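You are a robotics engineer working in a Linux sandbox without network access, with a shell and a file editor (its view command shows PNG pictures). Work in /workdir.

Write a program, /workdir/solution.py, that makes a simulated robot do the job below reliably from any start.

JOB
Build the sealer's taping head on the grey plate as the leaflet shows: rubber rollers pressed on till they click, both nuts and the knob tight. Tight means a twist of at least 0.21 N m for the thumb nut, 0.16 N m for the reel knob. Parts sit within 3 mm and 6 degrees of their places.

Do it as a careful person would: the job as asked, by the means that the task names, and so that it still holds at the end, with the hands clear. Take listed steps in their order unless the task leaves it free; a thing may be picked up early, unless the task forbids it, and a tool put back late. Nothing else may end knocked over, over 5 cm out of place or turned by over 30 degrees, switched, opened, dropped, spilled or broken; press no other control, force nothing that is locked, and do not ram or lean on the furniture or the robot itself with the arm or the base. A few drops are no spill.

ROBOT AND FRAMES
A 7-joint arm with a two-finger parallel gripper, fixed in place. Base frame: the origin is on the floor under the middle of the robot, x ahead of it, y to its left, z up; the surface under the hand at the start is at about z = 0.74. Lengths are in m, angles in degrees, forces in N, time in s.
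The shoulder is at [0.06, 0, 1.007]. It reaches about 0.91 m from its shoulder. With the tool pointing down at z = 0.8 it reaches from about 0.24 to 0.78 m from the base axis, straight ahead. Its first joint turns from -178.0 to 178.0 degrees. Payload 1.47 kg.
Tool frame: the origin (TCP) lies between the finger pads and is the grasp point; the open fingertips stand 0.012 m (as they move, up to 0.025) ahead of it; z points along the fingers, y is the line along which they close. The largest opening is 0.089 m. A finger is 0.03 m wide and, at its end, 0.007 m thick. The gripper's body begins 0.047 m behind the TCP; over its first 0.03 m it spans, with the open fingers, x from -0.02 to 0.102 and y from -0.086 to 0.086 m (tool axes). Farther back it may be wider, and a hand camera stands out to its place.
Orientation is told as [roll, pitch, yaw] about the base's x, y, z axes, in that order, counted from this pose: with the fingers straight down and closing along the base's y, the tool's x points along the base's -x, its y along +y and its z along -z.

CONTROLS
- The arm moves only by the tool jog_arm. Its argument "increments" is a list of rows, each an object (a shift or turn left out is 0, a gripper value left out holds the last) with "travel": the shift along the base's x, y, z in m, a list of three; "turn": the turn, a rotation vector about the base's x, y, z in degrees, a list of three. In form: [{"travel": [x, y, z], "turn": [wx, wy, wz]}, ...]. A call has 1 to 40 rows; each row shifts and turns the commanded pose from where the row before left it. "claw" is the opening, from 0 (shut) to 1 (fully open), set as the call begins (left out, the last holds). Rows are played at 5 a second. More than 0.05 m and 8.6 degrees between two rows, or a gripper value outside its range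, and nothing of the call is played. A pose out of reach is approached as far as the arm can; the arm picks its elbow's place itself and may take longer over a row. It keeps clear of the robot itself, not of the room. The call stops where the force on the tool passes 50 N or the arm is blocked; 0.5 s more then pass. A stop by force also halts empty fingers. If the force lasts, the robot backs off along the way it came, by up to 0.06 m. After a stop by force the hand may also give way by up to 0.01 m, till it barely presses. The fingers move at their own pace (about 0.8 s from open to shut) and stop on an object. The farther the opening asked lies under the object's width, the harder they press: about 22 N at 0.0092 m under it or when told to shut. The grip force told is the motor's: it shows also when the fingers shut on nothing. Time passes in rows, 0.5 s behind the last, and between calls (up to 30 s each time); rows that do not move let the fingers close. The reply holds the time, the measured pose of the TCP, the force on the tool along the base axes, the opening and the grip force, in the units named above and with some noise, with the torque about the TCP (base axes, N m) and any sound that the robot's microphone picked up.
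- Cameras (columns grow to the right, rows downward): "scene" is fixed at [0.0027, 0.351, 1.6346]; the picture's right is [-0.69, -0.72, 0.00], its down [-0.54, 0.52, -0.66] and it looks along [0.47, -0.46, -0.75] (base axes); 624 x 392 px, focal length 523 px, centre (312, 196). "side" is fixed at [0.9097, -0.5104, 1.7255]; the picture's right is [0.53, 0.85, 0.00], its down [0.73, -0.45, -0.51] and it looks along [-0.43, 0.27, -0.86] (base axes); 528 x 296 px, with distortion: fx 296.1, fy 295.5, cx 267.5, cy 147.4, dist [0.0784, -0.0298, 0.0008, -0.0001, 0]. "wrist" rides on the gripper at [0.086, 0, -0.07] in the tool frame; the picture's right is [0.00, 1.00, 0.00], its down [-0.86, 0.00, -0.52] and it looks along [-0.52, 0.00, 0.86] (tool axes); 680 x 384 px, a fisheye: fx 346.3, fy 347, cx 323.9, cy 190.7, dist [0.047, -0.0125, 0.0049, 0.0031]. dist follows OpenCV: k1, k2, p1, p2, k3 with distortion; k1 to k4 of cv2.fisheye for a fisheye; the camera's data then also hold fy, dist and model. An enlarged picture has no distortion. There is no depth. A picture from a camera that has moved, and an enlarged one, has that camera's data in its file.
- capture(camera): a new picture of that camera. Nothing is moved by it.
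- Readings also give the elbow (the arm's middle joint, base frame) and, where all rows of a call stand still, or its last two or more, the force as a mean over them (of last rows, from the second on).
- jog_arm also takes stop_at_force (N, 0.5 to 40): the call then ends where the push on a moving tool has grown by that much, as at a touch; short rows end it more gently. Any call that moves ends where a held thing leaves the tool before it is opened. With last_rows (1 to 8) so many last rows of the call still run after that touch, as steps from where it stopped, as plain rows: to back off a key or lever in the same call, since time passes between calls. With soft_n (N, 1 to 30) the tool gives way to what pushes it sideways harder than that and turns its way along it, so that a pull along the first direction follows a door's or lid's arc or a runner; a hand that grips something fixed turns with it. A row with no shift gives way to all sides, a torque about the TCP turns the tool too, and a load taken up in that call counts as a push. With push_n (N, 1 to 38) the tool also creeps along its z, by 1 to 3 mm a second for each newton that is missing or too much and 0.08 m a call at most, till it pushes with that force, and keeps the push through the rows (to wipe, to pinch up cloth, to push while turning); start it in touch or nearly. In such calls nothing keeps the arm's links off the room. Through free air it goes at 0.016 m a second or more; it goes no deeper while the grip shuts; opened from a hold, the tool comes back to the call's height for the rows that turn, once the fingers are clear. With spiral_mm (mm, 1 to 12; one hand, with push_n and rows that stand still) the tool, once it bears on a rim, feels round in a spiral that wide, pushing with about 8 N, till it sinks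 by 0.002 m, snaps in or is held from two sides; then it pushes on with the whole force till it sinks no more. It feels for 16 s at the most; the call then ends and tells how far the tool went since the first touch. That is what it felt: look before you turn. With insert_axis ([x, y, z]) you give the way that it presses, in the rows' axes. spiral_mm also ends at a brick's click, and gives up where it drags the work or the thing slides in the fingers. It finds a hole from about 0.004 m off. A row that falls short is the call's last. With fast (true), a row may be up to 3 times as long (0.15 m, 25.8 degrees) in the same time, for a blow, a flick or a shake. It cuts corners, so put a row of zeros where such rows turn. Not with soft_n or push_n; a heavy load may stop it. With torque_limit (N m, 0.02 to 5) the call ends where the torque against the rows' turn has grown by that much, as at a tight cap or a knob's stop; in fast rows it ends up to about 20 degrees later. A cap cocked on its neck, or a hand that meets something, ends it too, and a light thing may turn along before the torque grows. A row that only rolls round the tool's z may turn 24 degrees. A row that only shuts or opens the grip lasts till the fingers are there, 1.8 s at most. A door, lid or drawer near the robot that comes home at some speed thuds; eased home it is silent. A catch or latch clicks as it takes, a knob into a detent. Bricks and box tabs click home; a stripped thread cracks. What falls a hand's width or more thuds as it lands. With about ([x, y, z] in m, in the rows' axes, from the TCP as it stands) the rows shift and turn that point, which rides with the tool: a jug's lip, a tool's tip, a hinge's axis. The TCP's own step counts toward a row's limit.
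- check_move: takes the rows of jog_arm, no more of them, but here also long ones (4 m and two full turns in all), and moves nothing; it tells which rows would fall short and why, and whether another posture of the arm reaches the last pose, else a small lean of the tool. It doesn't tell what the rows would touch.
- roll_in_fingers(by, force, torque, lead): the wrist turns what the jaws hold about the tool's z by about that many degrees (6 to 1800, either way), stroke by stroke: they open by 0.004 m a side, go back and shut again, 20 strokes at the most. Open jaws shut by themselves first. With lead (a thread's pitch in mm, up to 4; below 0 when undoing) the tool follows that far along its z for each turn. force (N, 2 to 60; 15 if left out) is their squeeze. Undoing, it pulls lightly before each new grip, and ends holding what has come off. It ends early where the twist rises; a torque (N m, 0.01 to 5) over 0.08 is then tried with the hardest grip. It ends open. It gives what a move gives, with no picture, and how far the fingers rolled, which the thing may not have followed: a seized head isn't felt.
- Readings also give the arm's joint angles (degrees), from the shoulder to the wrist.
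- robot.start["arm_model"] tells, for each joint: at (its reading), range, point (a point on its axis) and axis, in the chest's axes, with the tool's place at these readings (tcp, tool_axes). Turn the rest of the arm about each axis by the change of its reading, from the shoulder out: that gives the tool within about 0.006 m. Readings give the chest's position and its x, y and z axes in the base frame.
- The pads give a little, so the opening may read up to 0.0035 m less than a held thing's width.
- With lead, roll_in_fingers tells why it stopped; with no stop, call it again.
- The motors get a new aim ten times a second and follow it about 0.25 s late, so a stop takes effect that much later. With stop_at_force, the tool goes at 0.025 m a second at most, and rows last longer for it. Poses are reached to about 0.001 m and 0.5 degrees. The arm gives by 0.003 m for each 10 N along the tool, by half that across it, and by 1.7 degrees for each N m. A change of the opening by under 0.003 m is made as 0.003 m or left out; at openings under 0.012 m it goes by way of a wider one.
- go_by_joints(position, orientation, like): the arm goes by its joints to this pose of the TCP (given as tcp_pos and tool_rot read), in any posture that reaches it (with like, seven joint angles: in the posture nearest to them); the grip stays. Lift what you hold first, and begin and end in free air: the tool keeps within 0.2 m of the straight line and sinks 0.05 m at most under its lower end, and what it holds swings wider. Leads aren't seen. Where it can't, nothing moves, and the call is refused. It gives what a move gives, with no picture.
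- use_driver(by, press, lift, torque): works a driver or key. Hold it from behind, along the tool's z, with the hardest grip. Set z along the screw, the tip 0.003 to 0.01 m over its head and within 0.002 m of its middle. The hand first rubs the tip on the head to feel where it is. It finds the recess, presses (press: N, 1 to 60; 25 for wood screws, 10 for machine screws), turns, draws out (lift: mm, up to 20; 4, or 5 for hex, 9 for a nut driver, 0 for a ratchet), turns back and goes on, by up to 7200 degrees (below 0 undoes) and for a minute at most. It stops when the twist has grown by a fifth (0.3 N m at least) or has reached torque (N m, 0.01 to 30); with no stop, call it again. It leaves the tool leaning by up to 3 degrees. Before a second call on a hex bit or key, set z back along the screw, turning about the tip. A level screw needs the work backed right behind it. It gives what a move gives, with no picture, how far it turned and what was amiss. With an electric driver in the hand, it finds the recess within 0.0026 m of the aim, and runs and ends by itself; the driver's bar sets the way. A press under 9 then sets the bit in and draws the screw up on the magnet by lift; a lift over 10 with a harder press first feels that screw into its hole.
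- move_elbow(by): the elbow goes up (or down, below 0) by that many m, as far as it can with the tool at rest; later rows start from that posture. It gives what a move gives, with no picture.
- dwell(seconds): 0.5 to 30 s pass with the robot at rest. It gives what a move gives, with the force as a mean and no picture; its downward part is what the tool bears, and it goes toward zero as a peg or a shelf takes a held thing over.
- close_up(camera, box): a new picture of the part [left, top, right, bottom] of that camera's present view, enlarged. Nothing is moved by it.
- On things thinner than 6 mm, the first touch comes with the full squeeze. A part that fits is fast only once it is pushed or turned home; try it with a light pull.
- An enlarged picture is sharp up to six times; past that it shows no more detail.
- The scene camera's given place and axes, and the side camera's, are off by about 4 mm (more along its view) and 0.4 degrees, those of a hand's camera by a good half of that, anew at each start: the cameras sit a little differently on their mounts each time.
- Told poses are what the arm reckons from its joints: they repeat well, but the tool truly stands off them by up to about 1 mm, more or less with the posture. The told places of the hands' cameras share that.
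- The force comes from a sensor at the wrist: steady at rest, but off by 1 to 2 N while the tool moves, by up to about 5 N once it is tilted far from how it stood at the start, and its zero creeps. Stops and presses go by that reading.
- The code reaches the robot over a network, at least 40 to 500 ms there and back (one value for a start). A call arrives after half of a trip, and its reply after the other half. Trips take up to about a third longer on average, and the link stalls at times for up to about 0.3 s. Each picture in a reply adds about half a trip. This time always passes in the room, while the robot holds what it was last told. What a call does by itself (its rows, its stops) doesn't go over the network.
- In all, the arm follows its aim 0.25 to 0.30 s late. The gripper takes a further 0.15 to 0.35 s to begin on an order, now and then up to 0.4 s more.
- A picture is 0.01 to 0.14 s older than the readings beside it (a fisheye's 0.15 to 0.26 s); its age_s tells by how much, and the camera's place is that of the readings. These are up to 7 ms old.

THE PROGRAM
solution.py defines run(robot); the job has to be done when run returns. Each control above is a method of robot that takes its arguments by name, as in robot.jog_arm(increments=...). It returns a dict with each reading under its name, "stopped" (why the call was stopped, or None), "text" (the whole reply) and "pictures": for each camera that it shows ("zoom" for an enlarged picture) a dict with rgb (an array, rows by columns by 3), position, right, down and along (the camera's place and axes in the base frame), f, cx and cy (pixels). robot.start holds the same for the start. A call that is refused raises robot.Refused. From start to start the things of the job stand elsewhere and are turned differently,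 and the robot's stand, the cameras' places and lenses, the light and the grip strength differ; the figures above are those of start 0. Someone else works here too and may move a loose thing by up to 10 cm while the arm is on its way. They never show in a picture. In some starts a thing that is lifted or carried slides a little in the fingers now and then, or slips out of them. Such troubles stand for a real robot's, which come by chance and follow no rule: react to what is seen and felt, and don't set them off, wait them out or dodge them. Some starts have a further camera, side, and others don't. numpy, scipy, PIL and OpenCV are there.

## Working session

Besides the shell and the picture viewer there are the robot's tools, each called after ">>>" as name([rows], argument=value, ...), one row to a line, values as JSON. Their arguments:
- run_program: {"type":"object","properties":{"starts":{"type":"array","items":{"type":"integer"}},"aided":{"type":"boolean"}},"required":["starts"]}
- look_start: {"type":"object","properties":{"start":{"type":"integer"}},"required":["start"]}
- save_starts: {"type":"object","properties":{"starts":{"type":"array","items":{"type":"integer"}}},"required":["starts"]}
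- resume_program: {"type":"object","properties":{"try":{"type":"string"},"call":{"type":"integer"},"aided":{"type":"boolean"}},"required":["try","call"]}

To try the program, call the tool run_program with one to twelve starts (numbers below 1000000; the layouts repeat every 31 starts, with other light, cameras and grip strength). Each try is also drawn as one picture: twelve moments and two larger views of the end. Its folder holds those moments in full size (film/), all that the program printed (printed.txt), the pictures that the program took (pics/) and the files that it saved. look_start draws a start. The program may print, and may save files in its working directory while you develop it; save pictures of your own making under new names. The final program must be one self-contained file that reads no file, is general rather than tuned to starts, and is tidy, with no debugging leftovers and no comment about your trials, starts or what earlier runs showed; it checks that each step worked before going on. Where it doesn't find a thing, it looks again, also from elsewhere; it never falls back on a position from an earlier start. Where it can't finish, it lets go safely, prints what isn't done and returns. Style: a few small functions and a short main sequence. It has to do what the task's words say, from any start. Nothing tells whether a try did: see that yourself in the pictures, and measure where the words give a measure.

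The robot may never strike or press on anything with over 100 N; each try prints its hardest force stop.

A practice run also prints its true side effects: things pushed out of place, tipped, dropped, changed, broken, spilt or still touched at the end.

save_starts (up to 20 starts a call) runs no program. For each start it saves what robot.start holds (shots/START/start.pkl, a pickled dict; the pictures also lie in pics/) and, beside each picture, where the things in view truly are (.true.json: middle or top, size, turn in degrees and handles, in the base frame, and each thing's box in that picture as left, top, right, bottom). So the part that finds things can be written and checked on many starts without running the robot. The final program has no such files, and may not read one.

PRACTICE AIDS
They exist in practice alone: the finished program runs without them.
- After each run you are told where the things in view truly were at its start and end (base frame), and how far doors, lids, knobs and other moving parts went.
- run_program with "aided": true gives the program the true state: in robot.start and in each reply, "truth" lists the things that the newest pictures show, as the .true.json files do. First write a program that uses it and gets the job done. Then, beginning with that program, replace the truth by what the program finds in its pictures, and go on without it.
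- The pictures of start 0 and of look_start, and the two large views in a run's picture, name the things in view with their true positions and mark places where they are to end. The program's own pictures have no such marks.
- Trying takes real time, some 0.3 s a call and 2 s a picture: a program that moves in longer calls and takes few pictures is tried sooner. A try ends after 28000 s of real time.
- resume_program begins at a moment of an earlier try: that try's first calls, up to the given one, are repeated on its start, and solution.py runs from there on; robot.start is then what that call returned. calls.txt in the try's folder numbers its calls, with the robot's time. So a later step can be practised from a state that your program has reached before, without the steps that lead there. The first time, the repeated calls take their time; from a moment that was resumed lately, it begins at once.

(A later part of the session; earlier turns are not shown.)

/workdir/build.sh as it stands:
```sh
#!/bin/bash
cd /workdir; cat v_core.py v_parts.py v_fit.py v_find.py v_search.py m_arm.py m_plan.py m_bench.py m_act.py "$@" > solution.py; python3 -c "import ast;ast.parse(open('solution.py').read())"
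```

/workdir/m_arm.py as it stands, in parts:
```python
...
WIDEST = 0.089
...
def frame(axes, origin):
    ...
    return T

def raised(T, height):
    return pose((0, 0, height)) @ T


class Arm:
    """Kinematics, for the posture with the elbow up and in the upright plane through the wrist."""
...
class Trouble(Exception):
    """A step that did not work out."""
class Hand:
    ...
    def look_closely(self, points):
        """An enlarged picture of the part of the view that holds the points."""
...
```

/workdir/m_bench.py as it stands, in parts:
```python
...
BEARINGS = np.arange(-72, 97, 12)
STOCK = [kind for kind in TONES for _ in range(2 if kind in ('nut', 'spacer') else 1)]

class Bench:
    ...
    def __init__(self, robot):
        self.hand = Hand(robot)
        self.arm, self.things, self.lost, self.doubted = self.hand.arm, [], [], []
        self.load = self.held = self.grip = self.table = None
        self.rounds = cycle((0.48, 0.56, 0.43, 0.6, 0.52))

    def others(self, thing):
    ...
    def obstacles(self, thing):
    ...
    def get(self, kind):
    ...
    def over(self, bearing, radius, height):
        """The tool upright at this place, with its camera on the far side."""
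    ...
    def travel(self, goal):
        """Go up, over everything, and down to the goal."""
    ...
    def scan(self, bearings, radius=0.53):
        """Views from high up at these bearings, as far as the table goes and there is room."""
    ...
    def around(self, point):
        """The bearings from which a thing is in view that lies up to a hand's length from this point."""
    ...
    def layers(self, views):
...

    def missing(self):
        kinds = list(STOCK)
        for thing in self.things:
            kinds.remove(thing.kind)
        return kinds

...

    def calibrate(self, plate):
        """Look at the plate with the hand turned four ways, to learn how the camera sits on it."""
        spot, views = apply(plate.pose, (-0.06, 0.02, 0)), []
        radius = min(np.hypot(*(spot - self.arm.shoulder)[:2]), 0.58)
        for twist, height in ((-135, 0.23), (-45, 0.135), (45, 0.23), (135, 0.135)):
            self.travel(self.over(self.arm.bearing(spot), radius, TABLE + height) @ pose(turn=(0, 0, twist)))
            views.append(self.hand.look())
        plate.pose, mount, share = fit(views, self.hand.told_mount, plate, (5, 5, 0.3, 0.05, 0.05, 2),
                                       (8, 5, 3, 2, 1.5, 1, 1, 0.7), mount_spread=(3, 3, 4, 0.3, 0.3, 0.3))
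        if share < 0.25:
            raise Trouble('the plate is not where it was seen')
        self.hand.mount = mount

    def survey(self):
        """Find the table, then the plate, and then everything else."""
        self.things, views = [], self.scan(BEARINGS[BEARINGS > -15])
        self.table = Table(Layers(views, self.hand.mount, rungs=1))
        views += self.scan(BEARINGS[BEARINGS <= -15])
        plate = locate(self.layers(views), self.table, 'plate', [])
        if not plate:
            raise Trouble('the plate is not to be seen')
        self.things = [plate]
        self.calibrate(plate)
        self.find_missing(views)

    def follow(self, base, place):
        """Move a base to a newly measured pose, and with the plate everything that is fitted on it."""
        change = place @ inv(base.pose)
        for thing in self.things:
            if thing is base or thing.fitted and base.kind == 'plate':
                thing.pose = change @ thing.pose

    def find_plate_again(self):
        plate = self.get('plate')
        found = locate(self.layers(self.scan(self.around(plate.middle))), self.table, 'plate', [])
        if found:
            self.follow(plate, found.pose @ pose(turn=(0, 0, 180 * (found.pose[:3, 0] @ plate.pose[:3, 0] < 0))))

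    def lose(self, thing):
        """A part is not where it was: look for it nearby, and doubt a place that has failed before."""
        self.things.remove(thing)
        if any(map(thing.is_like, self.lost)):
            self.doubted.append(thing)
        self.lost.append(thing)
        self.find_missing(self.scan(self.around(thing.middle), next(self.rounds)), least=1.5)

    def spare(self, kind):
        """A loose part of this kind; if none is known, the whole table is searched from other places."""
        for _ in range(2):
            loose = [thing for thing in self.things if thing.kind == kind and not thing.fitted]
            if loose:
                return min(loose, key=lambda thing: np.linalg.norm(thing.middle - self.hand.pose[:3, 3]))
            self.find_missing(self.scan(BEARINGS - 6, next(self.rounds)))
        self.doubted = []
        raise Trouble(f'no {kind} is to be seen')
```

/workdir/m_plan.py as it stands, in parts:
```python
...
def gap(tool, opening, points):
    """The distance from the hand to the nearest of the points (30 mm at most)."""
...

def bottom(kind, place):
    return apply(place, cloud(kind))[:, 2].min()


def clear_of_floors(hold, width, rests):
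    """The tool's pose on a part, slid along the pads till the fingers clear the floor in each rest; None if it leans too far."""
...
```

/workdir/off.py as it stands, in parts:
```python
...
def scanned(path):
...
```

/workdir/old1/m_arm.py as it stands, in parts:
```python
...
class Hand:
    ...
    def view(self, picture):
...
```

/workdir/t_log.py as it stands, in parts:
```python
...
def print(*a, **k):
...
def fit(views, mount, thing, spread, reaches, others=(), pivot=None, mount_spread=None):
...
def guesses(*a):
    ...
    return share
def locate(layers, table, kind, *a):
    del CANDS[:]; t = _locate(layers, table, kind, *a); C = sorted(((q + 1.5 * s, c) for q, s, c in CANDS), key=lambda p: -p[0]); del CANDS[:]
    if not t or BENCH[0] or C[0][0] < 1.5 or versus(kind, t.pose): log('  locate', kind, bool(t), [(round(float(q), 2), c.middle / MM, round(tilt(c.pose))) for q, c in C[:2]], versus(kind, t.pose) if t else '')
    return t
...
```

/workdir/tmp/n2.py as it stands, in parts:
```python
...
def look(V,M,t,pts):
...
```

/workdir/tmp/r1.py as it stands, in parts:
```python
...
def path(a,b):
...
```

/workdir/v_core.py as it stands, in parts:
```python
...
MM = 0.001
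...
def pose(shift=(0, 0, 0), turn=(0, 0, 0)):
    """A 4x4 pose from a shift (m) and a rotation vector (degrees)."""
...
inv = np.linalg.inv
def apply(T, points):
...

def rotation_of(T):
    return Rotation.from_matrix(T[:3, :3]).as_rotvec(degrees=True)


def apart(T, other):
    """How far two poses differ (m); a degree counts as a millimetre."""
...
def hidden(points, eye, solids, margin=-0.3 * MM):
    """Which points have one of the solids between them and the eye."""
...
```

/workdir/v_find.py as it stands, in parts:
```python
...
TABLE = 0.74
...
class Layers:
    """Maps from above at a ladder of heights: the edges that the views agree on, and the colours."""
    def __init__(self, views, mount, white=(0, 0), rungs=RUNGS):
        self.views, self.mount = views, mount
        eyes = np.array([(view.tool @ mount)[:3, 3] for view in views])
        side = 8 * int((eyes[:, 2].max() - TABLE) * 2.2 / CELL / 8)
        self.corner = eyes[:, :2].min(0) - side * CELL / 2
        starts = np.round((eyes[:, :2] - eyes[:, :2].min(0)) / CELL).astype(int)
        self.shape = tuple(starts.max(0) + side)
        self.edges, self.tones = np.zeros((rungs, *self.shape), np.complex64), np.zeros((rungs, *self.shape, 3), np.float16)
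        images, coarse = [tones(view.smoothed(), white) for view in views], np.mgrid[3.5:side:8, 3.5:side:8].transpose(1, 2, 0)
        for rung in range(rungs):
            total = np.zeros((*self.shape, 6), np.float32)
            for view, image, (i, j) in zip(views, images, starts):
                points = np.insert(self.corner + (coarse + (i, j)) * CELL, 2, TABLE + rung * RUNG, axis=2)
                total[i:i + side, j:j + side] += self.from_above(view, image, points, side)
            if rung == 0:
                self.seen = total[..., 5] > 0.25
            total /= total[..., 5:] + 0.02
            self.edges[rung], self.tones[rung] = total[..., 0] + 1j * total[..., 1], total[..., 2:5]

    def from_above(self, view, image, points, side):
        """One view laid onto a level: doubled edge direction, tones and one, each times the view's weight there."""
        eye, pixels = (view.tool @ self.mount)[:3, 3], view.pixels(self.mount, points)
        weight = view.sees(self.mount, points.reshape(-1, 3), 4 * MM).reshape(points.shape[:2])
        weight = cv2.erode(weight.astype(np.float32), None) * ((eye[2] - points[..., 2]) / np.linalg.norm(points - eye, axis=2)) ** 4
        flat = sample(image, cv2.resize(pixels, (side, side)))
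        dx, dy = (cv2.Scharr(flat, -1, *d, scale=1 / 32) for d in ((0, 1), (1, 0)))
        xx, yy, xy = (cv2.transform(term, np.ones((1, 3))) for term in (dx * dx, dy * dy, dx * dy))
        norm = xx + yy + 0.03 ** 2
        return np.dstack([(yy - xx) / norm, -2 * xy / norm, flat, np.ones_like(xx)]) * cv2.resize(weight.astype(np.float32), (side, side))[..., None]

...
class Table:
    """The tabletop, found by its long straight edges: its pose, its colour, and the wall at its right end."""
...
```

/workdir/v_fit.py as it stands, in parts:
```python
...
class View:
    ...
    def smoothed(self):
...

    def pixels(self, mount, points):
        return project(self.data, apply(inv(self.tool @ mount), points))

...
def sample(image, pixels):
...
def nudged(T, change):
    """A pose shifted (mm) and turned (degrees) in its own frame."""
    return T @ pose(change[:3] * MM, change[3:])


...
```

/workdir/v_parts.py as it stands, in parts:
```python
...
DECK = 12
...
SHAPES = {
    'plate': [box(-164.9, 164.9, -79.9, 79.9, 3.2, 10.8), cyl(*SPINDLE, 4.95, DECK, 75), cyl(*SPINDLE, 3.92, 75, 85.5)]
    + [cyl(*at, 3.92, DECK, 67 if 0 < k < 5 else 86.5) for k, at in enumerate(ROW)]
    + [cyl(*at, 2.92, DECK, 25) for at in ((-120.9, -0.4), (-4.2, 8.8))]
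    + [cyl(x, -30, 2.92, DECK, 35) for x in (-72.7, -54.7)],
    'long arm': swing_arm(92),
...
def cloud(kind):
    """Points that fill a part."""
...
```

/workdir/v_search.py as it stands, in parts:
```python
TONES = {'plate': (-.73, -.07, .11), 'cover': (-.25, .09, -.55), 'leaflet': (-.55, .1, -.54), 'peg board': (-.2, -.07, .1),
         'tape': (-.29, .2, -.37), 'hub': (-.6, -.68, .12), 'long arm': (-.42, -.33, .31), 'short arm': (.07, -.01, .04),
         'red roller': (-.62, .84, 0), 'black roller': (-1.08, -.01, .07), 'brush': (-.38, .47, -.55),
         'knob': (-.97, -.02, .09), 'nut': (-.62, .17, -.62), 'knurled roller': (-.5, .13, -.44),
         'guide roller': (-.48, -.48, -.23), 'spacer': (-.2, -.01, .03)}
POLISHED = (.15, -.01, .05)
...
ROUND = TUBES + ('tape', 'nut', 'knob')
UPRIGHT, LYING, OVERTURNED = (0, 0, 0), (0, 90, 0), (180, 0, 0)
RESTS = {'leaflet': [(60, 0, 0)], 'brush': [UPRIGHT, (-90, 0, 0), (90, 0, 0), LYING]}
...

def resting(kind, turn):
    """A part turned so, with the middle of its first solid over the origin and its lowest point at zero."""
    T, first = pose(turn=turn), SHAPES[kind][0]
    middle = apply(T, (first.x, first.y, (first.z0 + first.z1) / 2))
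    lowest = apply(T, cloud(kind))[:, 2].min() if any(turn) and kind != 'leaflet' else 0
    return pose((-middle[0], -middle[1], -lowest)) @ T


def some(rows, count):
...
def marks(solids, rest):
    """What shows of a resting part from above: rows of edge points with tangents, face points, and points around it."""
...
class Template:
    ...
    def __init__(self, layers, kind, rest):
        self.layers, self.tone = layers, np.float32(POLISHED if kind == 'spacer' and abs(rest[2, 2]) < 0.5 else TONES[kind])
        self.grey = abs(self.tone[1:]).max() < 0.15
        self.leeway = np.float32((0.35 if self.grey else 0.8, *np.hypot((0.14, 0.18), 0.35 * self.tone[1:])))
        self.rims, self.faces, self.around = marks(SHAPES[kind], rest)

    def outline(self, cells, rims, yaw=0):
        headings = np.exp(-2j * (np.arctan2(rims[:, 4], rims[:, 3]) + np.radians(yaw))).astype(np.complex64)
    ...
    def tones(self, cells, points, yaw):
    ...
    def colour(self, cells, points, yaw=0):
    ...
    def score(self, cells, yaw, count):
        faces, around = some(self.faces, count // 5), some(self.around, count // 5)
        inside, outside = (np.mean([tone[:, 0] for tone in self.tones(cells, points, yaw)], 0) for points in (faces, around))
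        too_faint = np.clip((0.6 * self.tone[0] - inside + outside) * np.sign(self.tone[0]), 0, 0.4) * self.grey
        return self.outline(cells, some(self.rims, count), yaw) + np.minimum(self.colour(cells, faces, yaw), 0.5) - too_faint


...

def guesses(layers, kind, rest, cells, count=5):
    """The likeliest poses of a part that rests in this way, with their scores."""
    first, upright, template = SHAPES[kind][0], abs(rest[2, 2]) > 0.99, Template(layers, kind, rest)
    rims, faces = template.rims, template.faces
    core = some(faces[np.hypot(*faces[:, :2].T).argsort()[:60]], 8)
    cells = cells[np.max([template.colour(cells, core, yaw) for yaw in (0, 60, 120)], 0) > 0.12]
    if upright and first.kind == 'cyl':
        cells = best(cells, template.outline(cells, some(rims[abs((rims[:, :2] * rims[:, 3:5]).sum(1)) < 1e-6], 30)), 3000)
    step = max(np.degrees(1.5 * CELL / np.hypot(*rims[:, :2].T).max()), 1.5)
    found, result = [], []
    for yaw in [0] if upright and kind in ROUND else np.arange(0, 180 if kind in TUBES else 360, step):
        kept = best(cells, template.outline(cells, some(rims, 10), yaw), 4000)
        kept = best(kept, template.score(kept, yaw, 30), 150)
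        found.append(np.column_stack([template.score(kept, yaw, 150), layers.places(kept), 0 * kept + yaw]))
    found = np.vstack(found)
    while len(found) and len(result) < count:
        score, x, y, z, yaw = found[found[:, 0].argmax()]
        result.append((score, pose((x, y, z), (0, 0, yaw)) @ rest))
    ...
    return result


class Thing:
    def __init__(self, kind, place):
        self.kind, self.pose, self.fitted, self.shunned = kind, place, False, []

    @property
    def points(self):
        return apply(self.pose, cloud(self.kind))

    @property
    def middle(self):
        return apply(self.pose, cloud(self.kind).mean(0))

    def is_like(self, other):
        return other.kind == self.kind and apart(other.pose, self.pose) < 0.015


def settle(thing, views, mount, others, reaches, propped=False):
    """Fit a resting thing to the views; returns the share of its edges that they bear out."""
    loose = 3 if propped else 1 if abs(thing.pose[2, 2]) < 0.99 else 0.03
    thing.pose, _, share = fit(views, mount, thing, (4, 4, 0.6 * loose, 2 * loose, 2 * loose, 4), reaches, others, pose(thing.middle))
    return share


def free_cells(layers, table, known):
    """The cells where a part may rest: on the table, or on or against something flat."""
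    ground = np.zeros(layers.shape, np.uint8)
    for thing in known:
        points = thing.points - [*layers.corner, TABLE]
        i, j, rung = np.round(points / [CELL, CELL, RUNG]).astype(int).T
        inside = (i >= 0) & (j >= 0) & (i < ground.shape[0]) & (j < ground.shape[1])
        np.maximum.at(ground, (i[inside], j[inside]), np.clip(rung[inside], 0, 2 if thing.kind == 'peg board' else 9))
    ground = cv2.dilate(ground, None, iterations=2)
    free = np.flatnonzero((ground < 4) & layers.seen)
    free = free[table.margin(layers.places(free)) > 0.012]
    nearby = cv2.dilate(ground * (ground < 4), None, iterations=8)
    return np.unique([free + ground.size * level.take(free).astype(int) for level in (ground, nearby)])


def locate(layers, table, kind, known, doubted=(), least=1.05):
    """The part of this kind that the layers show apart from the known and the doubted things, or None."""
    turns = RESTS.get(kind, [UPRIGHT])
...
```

```bash
cd /workdir && mkdir -p old3 && cp v_*.py m_*.py t_log.py t_drop.py old3/
python3 - <<'E'
import re
def sub(path, old, new):
    s=open(path).read(); assert s.count(old)==1,(path,old,s.count(old)); open(path,'w').write(s.replace(old,new))
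def cut(path, start, end, new):
    s=open(path).read(); i=s.index(start); j=s.index(end,i) if end else len(s); open(path,'w').write(s[:i]+new+s[j:])

# ---- v_fit: eye helper
sub('v_fit.py','''    def pixels(self, mount, points):''','''    def eye(self, mount):
        return (self.tool @ mount)[:3, 3]

    def pixels(self, mount, points):''')
sub('v_find.py','eyes = np.array([(view.tool @ mount)[:3, 3] for view in views])','eyes = np.array([view.eye(mount) for view in views])')
sub('v_find.py','eye, pixels = (view.tool @ self.mount)[:3, 3], view.pixels(self.mount, points)','eye, pixels = view.eye(self.mount), view.pixels(self.mount, points)')

# ---- v_search
sub('v_search.py','''        self.layers, self.tone = layers, np.float32(POLISHED if kind == 'spacer' and abs(rest[2, 2]) < 0.5 else TONES[kind])
''','''        self.polished = kind == 'spacer' and abs(rest[2, 2]) < 0.5
        self.layers, self.tone = layers, np.float32(POLISHED if self.polished else TONES[kind])
''')
sub('v_search.py','''        self.rims, self.faces, self.around = marks(SHAPES[kind], rest)
''','''        self.rims, self.faces, self.around = marks(SHAPES[kind], rest)
        self.streaks = np.hstack([self.faces, 0 * self.faces + rest[:3, 2]])
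''')
sub('v_search.py','''        return self.outline(cells, some(self.rims, count), yaw) + np.minimum(self.colour(cells, faces, yaw), 0.5) - too_faint
''','''        gleam = self.outline(cells, some(self.streaks, count // 3), yaw) - 0.3 if self.polished else 0
        return self.outline(cells, some(self.rims, count), yaw) + np.minimum(self.colour(cells, faces, yaw), 0.5) - too_faint + gleam
''')
sub('v_search.py','def guesses(layers, kind, rest, cells, count=5):','def guesses(layers, kind, rest, cells, count=6):')
cut('v_search.py','class Thing:','def free_cells','''class Thing:
    """Something on the table. It is sure once its way of resting is known; shunned are the grasps that failed on it."""

    def __init__(self, kind, place):
        self.kind, self.pose, self.sure, self.fitted, self.shunned = kind, place, False, False, []

    @property
    def points(self):
        return apply(self.pose, cloud(self.kind))

    @property
    def middle(self):
        return apply(self.pose, cloud(self.kind).mean(0))

    def is_like(self, other):
        turn = rotation_of(other.pose @ inv(self.pose))
        return other.kind == self.kind and apart(pose(other.middle - self.middle, turn), pose()) < 0.015

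    def hides(self, points, eye, solids=slice(None)):
        return hidden(apply(inv(self.pose), points), apply(inv(self.pose), eye), SHAPES[self.kind][solids])


def settle(thing, views, mount, others, reaches, loose=0.03):
    """Fit a resting thing to the views, its height and tilt only so loosely; returns the share borne out, and the result."""
    place, _, share = fit(views, mount, thing, (4, 4, 0.6 * loose, 2 * loose, 2 * loose, 4), reaches, others, pose(thing.middle))
    return share, Thing(thing.kind, place)


def round_about(kind, place, step):
    """A thing at this place and at the eight next to it."""
    return [Thing(kind, pose((x, y, 0)) @ place) for x, y in product((-step, 0, step), repeat=2)]


def in_sight(thing, views, mount, others):
    """One for a thing that some view shows for the most part; less for one that would be inside or behind the others."""
    points = some(thing.points, 100)
    covered = min(np.any([other.hides(points, view.eye(mount)) for other in others], 0).mean() for view in views)
    return min((1 - covered) / 0.8, 1)


def mistaken_for(kind):
    """The turns that leave a part looking much the same, though it isn't."""
    solids = SHAPES[kind]
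    if kind in ('long arm', 'short arm'):
        return [pose((solids[-1].x, 0, 0), (0, 0, 180))]
    return [pose((0, 0, solids[0].z0 + solids[0].z1), OVERTURNED)] * (kind in ('nut', 'knob'))


def at_rest(thing, others):
    """The thing's pose, set level and stood on the table or on a plate where it is nearly so."""
    up, middle = thing.pose[2, :3], thing.middle
    ups = [pose(turn=turn)[2, :3] for turn in RESTS.get(thing.kind, [UPRIGHT])]
    ups += [up * (1, 1, 0) / (np.hypot(*up[:2]) + 1e-9)] * (thing.kind in ROUND)
    turn = np.degrees(np.cross(thing.pose[:3, :3] @ max(ups, key=up.dot), (0, 0, 1)))
    level = pose(middle, turn) @ pose(-middle) @ thing.pose
    place = level if abs(apply(level, cloud(thing.kind)) - thing.points)[:, 2].max() < 3 * MM else thing.pose
    under = [other.kind for other in others if other.hides([middle - (0, 0, 0.2)], middle, slice(1))[0]]
    height = min((bottom(thing.kind, place) - TABLE - DECKS.get(kind, 0) for kind in under + ['table']), key=abs)
    return raised(place, -height) if height < 4 * MM else place


''')
cut('v_search.py','def locate(',None,'''def nearest(views, mount, thing):
    return sorted(views, key=lambda view: np.linalg.norm(view.eye(mount) - thing.middle))


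def looks_the_same(thing, mount, now, earlier):
    """Whether two sets of views show the same colours at a thing's place."""
    views, points = [nearest(views, mount, thing)[0] for views in (now, earlier)], some(thing.points, 200)[None]
    new, old = (sample(tones(view.smoothed(), (0, 0)), view.pixels(mount, points)) for view in views)
    return np.median(np.linalg.norm(new - old, axis=2)) < 0.11


def locate(layers, table, kind, known):
    """The places where the layers may show a part of this kind beside the known things, the best first, with their scores."""
    turns, cells, found = RESTS.get(kind, [UPRIGHT]), free_cells(layers, table, known), []
    for turn in turns:
        for score, place in guesses(layers, kind, resting(kind, turn), cells):
            views = nearest(layers.views, layers.mount, Thing(kind, place))[:3]
            share, thing = settle(Thing(kind, place), views, layers.mount, known, (4, 3, 2, 1.5), 1 if any(turn) else 0.03)
            thing.sure = not any(turn)
            found.append(((score + 1.5 * share) * in_sight(thing, views, layers.mount, known) - 0.2 * (turn != turns[0]), thing))
    return sorted(found, key=lambda pair: -pair[0])
''')
sub('v_search.py',"UPRIGHT, LYING, OVERTURNED =","DECKS = {'plate': DECK * MM, 'peg board': 8 * MM}\nUPRIGHT, LYING, OVERTURNED =")
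sub('m_plan.py','''def bottom(kind, place):
    return apply(place, cloud(kind))[:, 2].min()


''','')
sub('v_search.py','def resting(kind, turn):','''def bottom(kind, place):
    return apply(place, cloud(kind))[:, 2].min()


def resting(kind, turn):''')
sub('v_search.py',"lowest = apply(T, cloud(kind))[:, 2].min() if any(turn)","lowest = bottom(kind, T) if any(turn)")
sub('m_arm.py','''def raised(T, height):
    return pose((0, 0, height)) @ T


''','')
sub('v_core.py','def rotation_of(T):','''def raised(T, height):
    return pose((0, 0, height)) @ T


def rotation_of(T):''')
E
cat > tmp/n3.py <<'E'
import sys; sys.path.insert(0,'/workdir/tmp')
from n1 import *
def work(c):
    s,n,kind,xy=c; d=f'/workdir/runs/027_start{s}/'
    M,tb,V,known=scanned(d+f'scan{n:04d}.pkl'); V0=scanned(sorted(glob.glob(d+'scan*.pkl'))[0])[2]
    L=Layers(V,M,tb.white); F=[]
    for score,t in locate(L,tb,kind,known):
        same=looks_the_same(t,M,V,V0)
        F.append((score-.4*same,'s'*int(same),in_sight(t,nearest(V,M,t)[:3],M,known),0,np.hypot(*(t.middle[:2]*1e3-xy))<14))
    F.sort(key=lambda f:-f[0]); F=[f for k,f in enumerate(F) if k<4 or f[4] and k<8]
    return f'{s} {n} {kind}: '+' '.join(('*' if f[4] else '')+'%.2f%s(%.1f)'%f[:3] for f in F)
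if __name__=='__main__':
    for r in Pool(2).imap(work,C): print(r,flush=True)
E
time python3 tmp/n3.py
```

```text
169 224 spacer: *1.60(1.0) 1.00(1.0) 0.99(1.0) 0.93s(1.0)
169 278 spacer: *1.51(1.0) 1.21(1.0) 1.02(1.0) 0.94(1.0)
169 326 spacer: *1.29(1.0) 0.81(1.0) 0.61s(1.0) 0.59s(1.0)
169 476 spacer: *1.49(1.0) 0.98(1.0) 0.90s(1.0) 0.87(1.0)
169 565 spacer: *1.52(1.0) 1.03(0.9) 0.82(1.0) 0.64s(1.0)
169 593 spacer: *1.68(1.0) 1.16(1.0) 0.65s(1.0) 0.63s(1.0)
169 675 spacer: *1.43(1.0) 1.08(1.0) 0.94s(1.0) 0.88(1.0)
169 708 spacer: *1.38(1.0) 0.92(1.0) 0.89(1.0) 0.87(1.0)
163 323 spacer: *1.77(1.0) 1.32(1.0) 1.15s(1.0) 0.86(1.0)
163 389 spacer: *1.74(1.0) 1.22(1.0) 0.72s(1.0) 0.71s(1.0)
172 714 knob: *1.32(1.0) 1.26(1.0) 1.21(1.0) 1.11(1.0) *0.88(1.0)
172 756 knob: 1.39(1.0) *1.18(1.0) 1.01(1.0) 0.99(1.0) *0.93(1.0) *0.89(1.0)
172 808 knob: 1.24(1.0) *1.24(1.0) 0.87(1.0) 0.85(1.0) *0.83(1.0) *0.80(1.0) *0.67(1.0)
172 825 knob: 1.69(1.0) 1.50(1.0) 1.45(1.0) 1.43(1.0) *1.27(1.0) *0.91(1.0)
171 455 nut: 1.42(1.0) 1.40(1.0) 1.40(1.0) 1.39(1.0)
166 247 spacer: *1.77(1.0) 0.89s(1.0) 0.88s(1.0) 0.86s(1.0)
163 116 short arm: 1.23(1.0) 1.11(1.0) 1.02(1.0) 0.93(1.0)
163 149 short arm: *1.53(1.0) 1.25(1.0) 1.25(1.0) 1.23(1.0)
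172 544 brush: *1.36(1.0) 0.72(1.0) 0.36(1.0) *0.36(1.0)
real	0m57.337s
user	1m49.908s
sys	0m2.126s
```

```bash
cd /workdir && python3 - <<'E'
s=open('v_search.py').read()
s=s.replace('''    """One for a thing that some view shows for the most part; less for one that would be inside or behind the others."""
    points = some(thing.points, 100)
    covered = min(np.any([other.hides(points, view.eye(mount)) for other in others], 0).mean() for view in views)
    return min((1 - covered) / 0.8, 1)
''','''    """How much of a thing the views would show, that is neither inside nor behind the others."""
    points = some(thing.points, 100)
    return 1 - np.mean([np.any([other.hides(points, view.eye(mount)) for other in others], 0) for view in views])
''')
s=s.replace("found.append(((score + 1.5 * share) * in_sight(thing, views, layers.mount, known) - 0.2 * (turn != turns[0]), thing))",
"found.append((score + 1.5 * share + in_sight(thing, views, layers.mount, known) - 1 - 0.2 * (turn != turns[0]), thing))")
open('v_search.py','w').write(s)
E
sed -i 's/for r in Pool(2).imap(work,C)/for r in Pool(2).imap(work,C[7:])/' tmp/n3.py; python3 tmp/n3.py
```

```text
169 708 spacer: *1.38(1.0) 0.92(1.0) 0.89(1.0) 0.87(1.0)
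163 323 spacer: *1.77(1.0) 1.25(0.9) 1.15s(1.0) 0.84(1.0)
163 389 spacer: *1.74(1.0) 1.16(0.9) 0.72s(1.0) 0.71s(1.0)
172 714 knob: *1.32(1.0) 1.26(1.0) 1.21(1.0) 1.07(1.0) *0.88(1.0)
172 756 knob: *1.18(1.0) 1.09(0.7) 1.00(1.0) 0.98(1.0) *0.93(1.0) *0.89(1.0)
172 808 knob: *1.24(1.0) 1.13(0.9) *0.83(1.0) 0.80(0.9) *0.80(1.0) *0.67(1.0)
172 825 knob: 1.50(0.8) 1.32(0.9) 1.30(0.8) 1.28(0.9) *1.27(1.0) *0.91(1.0)
171 455 nut: 1.11(0.7) 1.11(0.7) 1.10(0.7) 1.09(0.7)
166 247 spacer: *1.76(1.0) 0.88s(1.0) 0.88s(1.0) 0.86s(1.0)
163 116 short arm: 1.23(1.0) 1.11(1.0) 1.02(1.0) 0.93(1.0)
163 149 short arm: *1.53(1.0) 1.25(1.0) 1.25(1.0) 1.23(1.0)
172 544 brush: *1.32(1.0) 0.70(1.0) 0.36(1.0) *0.36(1.0)
```

```bash
cd /workdir && cat > tmp/ed.py <<'E'
def sub(path, old, new):
    s=open(path).read(); assert s.count(old)==1,(path,old,s.count(old)); open(path,'w').write(s.replace(old,new))
def cut(path, start, end, new):
    s=open(path).read(); i=s.index(start); j=s.index(end,i) if end else len(s); open(path,'w').write(s[:i]+new+s[j:])
E
python3 - <<'E'
import sys; sys.path.insert(0,'tmp')
from ed import *
sub('v_search.py','''            found.append((score + 1.5 * share + in_sight(thing, views, layers.mount, known) - 1 - 0.2 * (turn != turns[0]), thing))
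''','''            unusual = (turn != turns[0]) + (bottom(kind, place) > TABLE + 10 * MM) * 1
            found.append((score + 1.5 * share + in_sight(thing, views, layers.mount, known) - 1 - 0.2 * unusual, thing))
''')
sub('v_search.py','''            unusual = (turn != turns[0]) + (bottom(kind, place) > TABLE + 10 * MM) * 1
''','''            unusual = sum((turn != turns[0], bottom(kind, place) > TABLE + 10 * MM))
''')
sub('v_search.py',"def mistaken_for(kind):",'''def enough(kind):
    """The share of a part's edges that a close look must bear out; fluted rims and bristles fit their shapes less well."""
    return {'nut': 0.33, 'knob': 0.33, 'brush': 0.45}.get(kind, 0.55)


def mistaken_for(kind):''')
sub('v_search.py','''    def is_like(self, other):
        turn = rotation_of(other.pose @ inv(self.pose))
        return other.kind == self.kind and apart(pose(other.middle - self.middle, turn), pose()) < 0.015
''','''    @property
    def outline(self):
        return some(self.points, 300)

    def is_like(self, other):
        turn = rotation_of(other.pose @ inv(self.pose))
        return other.kind == self.kind and apart(pose(other.middle - self.middle, turn), pose()) < 0.012
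''')
sub('v_search.py','def round_about(','''def top(pairs):
    return max(pairs, key=lambda pair: pair[0])


def round_about(''')

# ---- bench
sub('m_bench.py','''        self.arm, self.things, self.lost, self.doubted = self.hand.arm, [], [], []
''','''        self.arm, self.things, self.doubted, self.first_views, self.misses = self.hand.arm, [], [], [], 0
''')
cut('m_bench.py','    def missing(self):','    def follow(','''    def calibrate(self, plate):
        """Look at the plate with the hand turned four ways, to learn how the camera sits on it."""
        spot, views = apply(plate.pose, (-0.06, 0.02, 0)), []
        radius = min(np.hypot(*(spot - self.arm.shoulder)[:2]), 0.58)
        for twist, height in ((-135, 0.23), (-45, 0.135), (45, 0.23), (135, 0.135)):
            self.travel(self.over(self.arm.bearing(spot), radius, TABLE + height) @ pose(turn=(0, 0, twist)))
            views.append(self.hand.look())
        fits = [fit(views, nudged(self.hand.told_mount, (0, 0, z)), Thing('plate', nudged(plate.pose, (x, y, 0))),
                    (5, 5, 0.3, 0.05, 0.05, 2), (6, 4, 2.5, 1.5, 1, 1, 0.7), mount_spread=(3, 3, 4, 0.3, 0.3, 0.3))
                for x, y, z in product((-6, 0, 6), (-9, -4.5, 0, 4.5, 9), (-5, 0, 5))]
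        plate.pose, mount, share = max(fits, key=lambda result: result[2])
        if share < 0.28:
            raise Trouble('the plate is not where it was seen')
        self.hand.mount = mount

    def note(self, layers, kind):
        """Take down the likeliest place of a thing, if it is likely at all."""
        self.things += [thing for score, thing in locate(layers, self.table, kind, self.things)[:1] if score > 1.05]

    def survey(self):
        """Find the table, then the plate, and then everything else."""
        self.things, views = [], self.scan(BEARINGS[BEARINGS > -15], next(self.rounds))
        self.table = Table(Layers(views, self.hand.mount, rungs=1))
        self.first_views = views + self.scan(BEARINGS[BEARINGS <= -15])
        self.note(self.layers(self.first_views), 'plate')
        if not self.things:
            raise Trouble('the plate is not to be seen')
        self.calibrate(self.get('plate'))
        layers = self.layers(self.first_views)
        for kind in STOCK:
            self.note(layers, kind)

''')
sub('m_bench.py',"STOCK = [kind for kind in TONES for _ in range(2 if kind in ('nut', 'spacer') else 1)]","STOCK = [kind for kind in TONES for _ in range({'plate': 0, 'nut': 2, 'spacer': 2}.get(kind, 1))]")
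sub('m_bench.py',"cycle((0.48, 0.56, 0.43, 0.6, 0.52))","cycle((0.53, 0.48, 0.56, 0.43, 0.6))")
cut('m_bench.py','    def find_plate_again(',None,'''    def find_plate_again(self):
        plate = self.get('plate')
        for _, found in locate(self.layers(self.scan(self.around(plate.middle))), self.table, 'plate', [])[:1]:
            self.follow(plate, found.pose @ pose(turn=(0, 0, 180 * (found.pose[:3, 0] @ plate.pose[:3, 0] < 0))))

    def from_two_sides(self, thing):
        """Enlarged pictures of a thing from its left and its right, from as near as there is room."""
        views, points, bearing = [], self.obstacles(thing), self.arm.bearing(thing.middle)
        radius = np.clip(np.hypot(*(thing.middle - self.arm.shoulder)[:2]), 0.35, 0.64)
        for twist in (90, -90):
            tools = [self.over(bearing, min(radius, far), TABLE + height) @ pose(turn=(0, 0, twist))
                     for far, height in ((0.64, 0.15), (0.54, 0.2), (0.45, 0.28))]
            self.travel(next((tool for tool in tools if gap(tool, WIDEST, points) > 0.02), tools[-1]))
            views.append(self.hand.look_closely(thing.outline))
        return views

    def examine(self, thing):
        """Measure a part from two sides, however it lies; returns whether it is there."""
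        def rested(guess):
            share, found = settle(guess, views, mount, others, (7, 4, 3, 2), loose=4)
            rest = Thing(thing.kind, at_rest(found, others))
            hovering = min(abs(bottom(thing.kind, found.pose) - floor_under(found, others)), 5 * MM)
            return share - 0.03 * hovering / MM, rest

        views, mount, others = self.from_two_sides(thing), self.hand.mount, self.others(thing)
        turns = [pose()] + mistaken_for(thing.kind)
        share, found = top(rested(guess) for turn in turns for guess in round_about(thing.kind, thing.pose @ turn, 8 * MM))
        thing.sure = share * min(in_sight(found, views, mount, others) + 0.25, 1) > 0.8 * enough(thing.kind)
        if thing.sure:
            thing.pose = settle(found, views, mount, others, (3, 2))[1].pose
        return thing.sure

    def search(self, kind, bearings, least):
        """Scan for a part, and examine the likeliest places: rather those that look new and have not failed before."""
        views = self.scan(bearings, next(self.rounds))
        found = [(score - 0.4 * looks_the_same(thing, self.hand.mount, views, self.first_views), thing)
                 for score, thing in locate(self.layers(views), self.table, kind, self.things)]
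        for _ in range(3):
            score, thing = top([(least, None)] + [(score - 0.35 * sum(map(thing.is_like, self.doubted)), thing) for score, thing in found])
            if thing and self.examine(thing):
                return self.things.append(thing)
            self.doubted += [thing] * 2 if thing else []

    def lose(self, thing):
        """A part is not where it was: look for it nearby."""
        self.things.remove(thing)
        self.doubted.append(thing)
        self.search(thing.kind, self.around(thing.middle), least=1.05)

    def spare(self, kind):
        """The nearest loose part of this kind; if none is known, the whole table is searched."""
        loose = [thing for thing in self.things if thing.kind == kind and not thing.fitted]
        if not loose:
            self.search(kind, BEARINGS - 6, least=0)
        return min(loose, key=lambda thing: np.linalg.norm(thing.middle - self.hand.pose[:3, 3]), default=None)
''')
cut('v_search.py','def at_rest(','def free_cells','''def floor_under(thing, others):
    """The height of the table, or of a plate under the thing's middle, whichever is nearer to its lowest point."""
    under = [other.kind for other in others if other.hides([thing.middle - (0, 0, 0.2)], thing.middle, slice(1))[0]]
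    return min((TABLE + DECKS.get(kind, 0) for kind in under + ['table']), key=lambda z: abs(z - bottom(thing.kind, thing.pose)))


def at_rest(thing, others):
    """The thing's pose, set level and stood on its floor where it is nearly so."""
    up, middle = thing.pose[2, :3], thing.middle
    ups = [pose(turn=turn)[2, :3] for turn in RESTS.get(thing.kind, [UPRIGHT])]
    ups += [up * (1, 1, 0) / (np.hypot(*up[:2]) + 1e-9)] * (thing.kind in ROUND)
    turn = np.degrees(np.cross(thing.pose[:3, :3] @ max(ups, key=up.dot), (0, 0, 1)))
    level = pose(middle, turn) @ pose(-middle) @ thing.pose
    place = level if abs(apply(level, cloud(thing.kind)) - thing.points)[:, 2].max() < 3 * MM else thing.pose
    height = bottom(thing.kind, place) - floor_under(thing, others)
    return raised(place, -height) if height < 4 * MM else place


''')
sub('v_fit.py','''    """A pose shifted (mm) and turned (degrees) in its own frame."""
    return T @ pose(change[:3] * MM, change[3:])''','''    """A pose shifted (mm), and perhaps turned (degrees), in its own frame."""
    return T @ pose(np.multiply(change[:3], MM), change[3:] if len(change) > 3 else UPRIGHT)''')
E
```

```text
(no output)
```

```bash
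cd /workdir; ls -la; wc -l v_*.py m_*.py t_*.py; cat build.sh
```

```text
total 2772
drwxr-xr-x 10 agent agent    4096 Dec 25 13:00 .
drwxr-xr-x 22 root  root     4096 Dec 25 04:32 ..
-rw-r--r--  1 agent agent    3229 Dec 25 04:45 base.py
-rwxr-xr-x  1 agent agent     332 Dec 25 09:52 br.sh
-rwxr-xr-x  1 agent agent     202 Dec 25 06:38 build.sh
-rw-r--r--  1 agent agent    1802 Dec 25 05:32 dims.py
-rw-r--r--  1 agent agent    1095 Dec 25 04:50 geo.py
-rw-r--r--  1 agent agent   12366 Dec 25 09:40 m_act.py
-rw-r--r--  1 agent agent    6580 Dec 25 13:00 m_arm.py
-rw-r--r--  1 agent agent    9858 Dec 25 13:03 m_bench.py
-rw-r--r--  1 agent agent   10216 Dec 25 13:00 m_plan.py
-rw-r--r--  1 agent agent    3159 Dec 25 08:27 off.py
drwxr-xr-x  2 agent agent    4096 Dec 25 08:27 old1
drwxr-xr-x  2 agent agent    4096 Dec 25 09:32 old2
drwxr-xr-x  2 agent agent    4096 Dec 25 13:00 old3
drwxr-xr-x  2 agent agent    4096 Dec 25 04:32 pics
drwxr-xr-x 76 agent agent    4096 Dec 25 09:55 runs
-rwxr-xr-x  1 agent agent     198 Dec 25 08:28 sh.sh
drwxr-xr-x 42 agent agent    4096 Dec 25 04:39 shots
-rw-r--r--  1 agent agent   72974 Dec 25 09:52 solution.py
drwxr-xr-x  3 agent agent    4096 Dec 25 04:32 start0
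-rw-r--r--  1 agent agent    1148 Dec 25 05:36 t_aid.py
-rw-r--r--  1 agent agent     618 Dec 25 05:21 t_common.py
-rw-r--r--  1 agent agent     990 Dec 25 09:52 t_drop.py
-rw-r--r--  1 agent agent    5624 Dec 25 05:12 t_e1.py
-rw-r--r--  1 agent agent    1060 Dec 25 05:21 t_e2.py
-rw-r--r--  1 agent agent     312 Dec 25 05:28 t_e3.py
-rw-r--r--  1 agent agent    5373 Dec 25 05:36 t_e4.py
-rw-r--r--  1 agent agent    1018 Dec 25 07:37 t_e5.py
-rw-r--r--  1 agent agent    2246 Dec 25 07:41 t_e6.py
-rw-r--r--  1 agent agent 2523295 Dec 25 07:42 t_e7.py
-rw-r--r--  1 agent agent    3963 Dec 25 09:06 t_e8.py
-rw-r--r--  1 agent agent    8100 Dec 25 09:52 t_log.py
-rw-r--r--  1 agent agent     182 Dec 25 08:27 t_skip.py
-rw-r--r--  1 agent agent     420 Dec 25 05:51 t_survey.py
drwxr-xr-x  2 agent agent    4096 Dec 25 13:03 tmp
-rw-r--r--  1 agent agent     735 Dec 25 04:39 tools.py
-rw-r--r--  1 agent agent    4987 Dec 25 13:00 v_core.py
-rw-r--r--  1 agent agent    4941 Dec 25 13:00 v_find.py
-rw-r--r--  1 agent agent    6704 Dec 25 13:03 v_fit.py
-rw-r--r--  1 agent agent    2506 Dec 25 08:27 v_parts.py
-rw-r--r--  1 agent agent   11560 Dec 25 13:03 v_search.py
    134 v_core.py
     86 v_find.py
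    139 v_fit.py
     51 v_parts.py
    219 v_search.py
    276 m_act.py
    143 m_arm.py
    182 m_bench.py
    192 m_plan.py
     18 t_aid.py
      8 t_common.py
     18 t_drop.py
     77 t_e1.py
     20 t_e2.py
      6 t_e3.py
     76 t_e4.py
     15 t_e5.py
     21 t_e6.py
     23 t_e7.py
     57 t_e8.py
    115 t_log.py
      6 t_skip.py
      7 t_survey.py
   1889 total
#!/bin/bash
cd /workdir; cat v_core.py v_parts.py v_fit.py v_find.py v_search.py m_arm.py m_plan.py m_bench.py m_act.py "$@" > solution.py; python3 -c "import ast;ast.parse(open('solution.py').read())"
```

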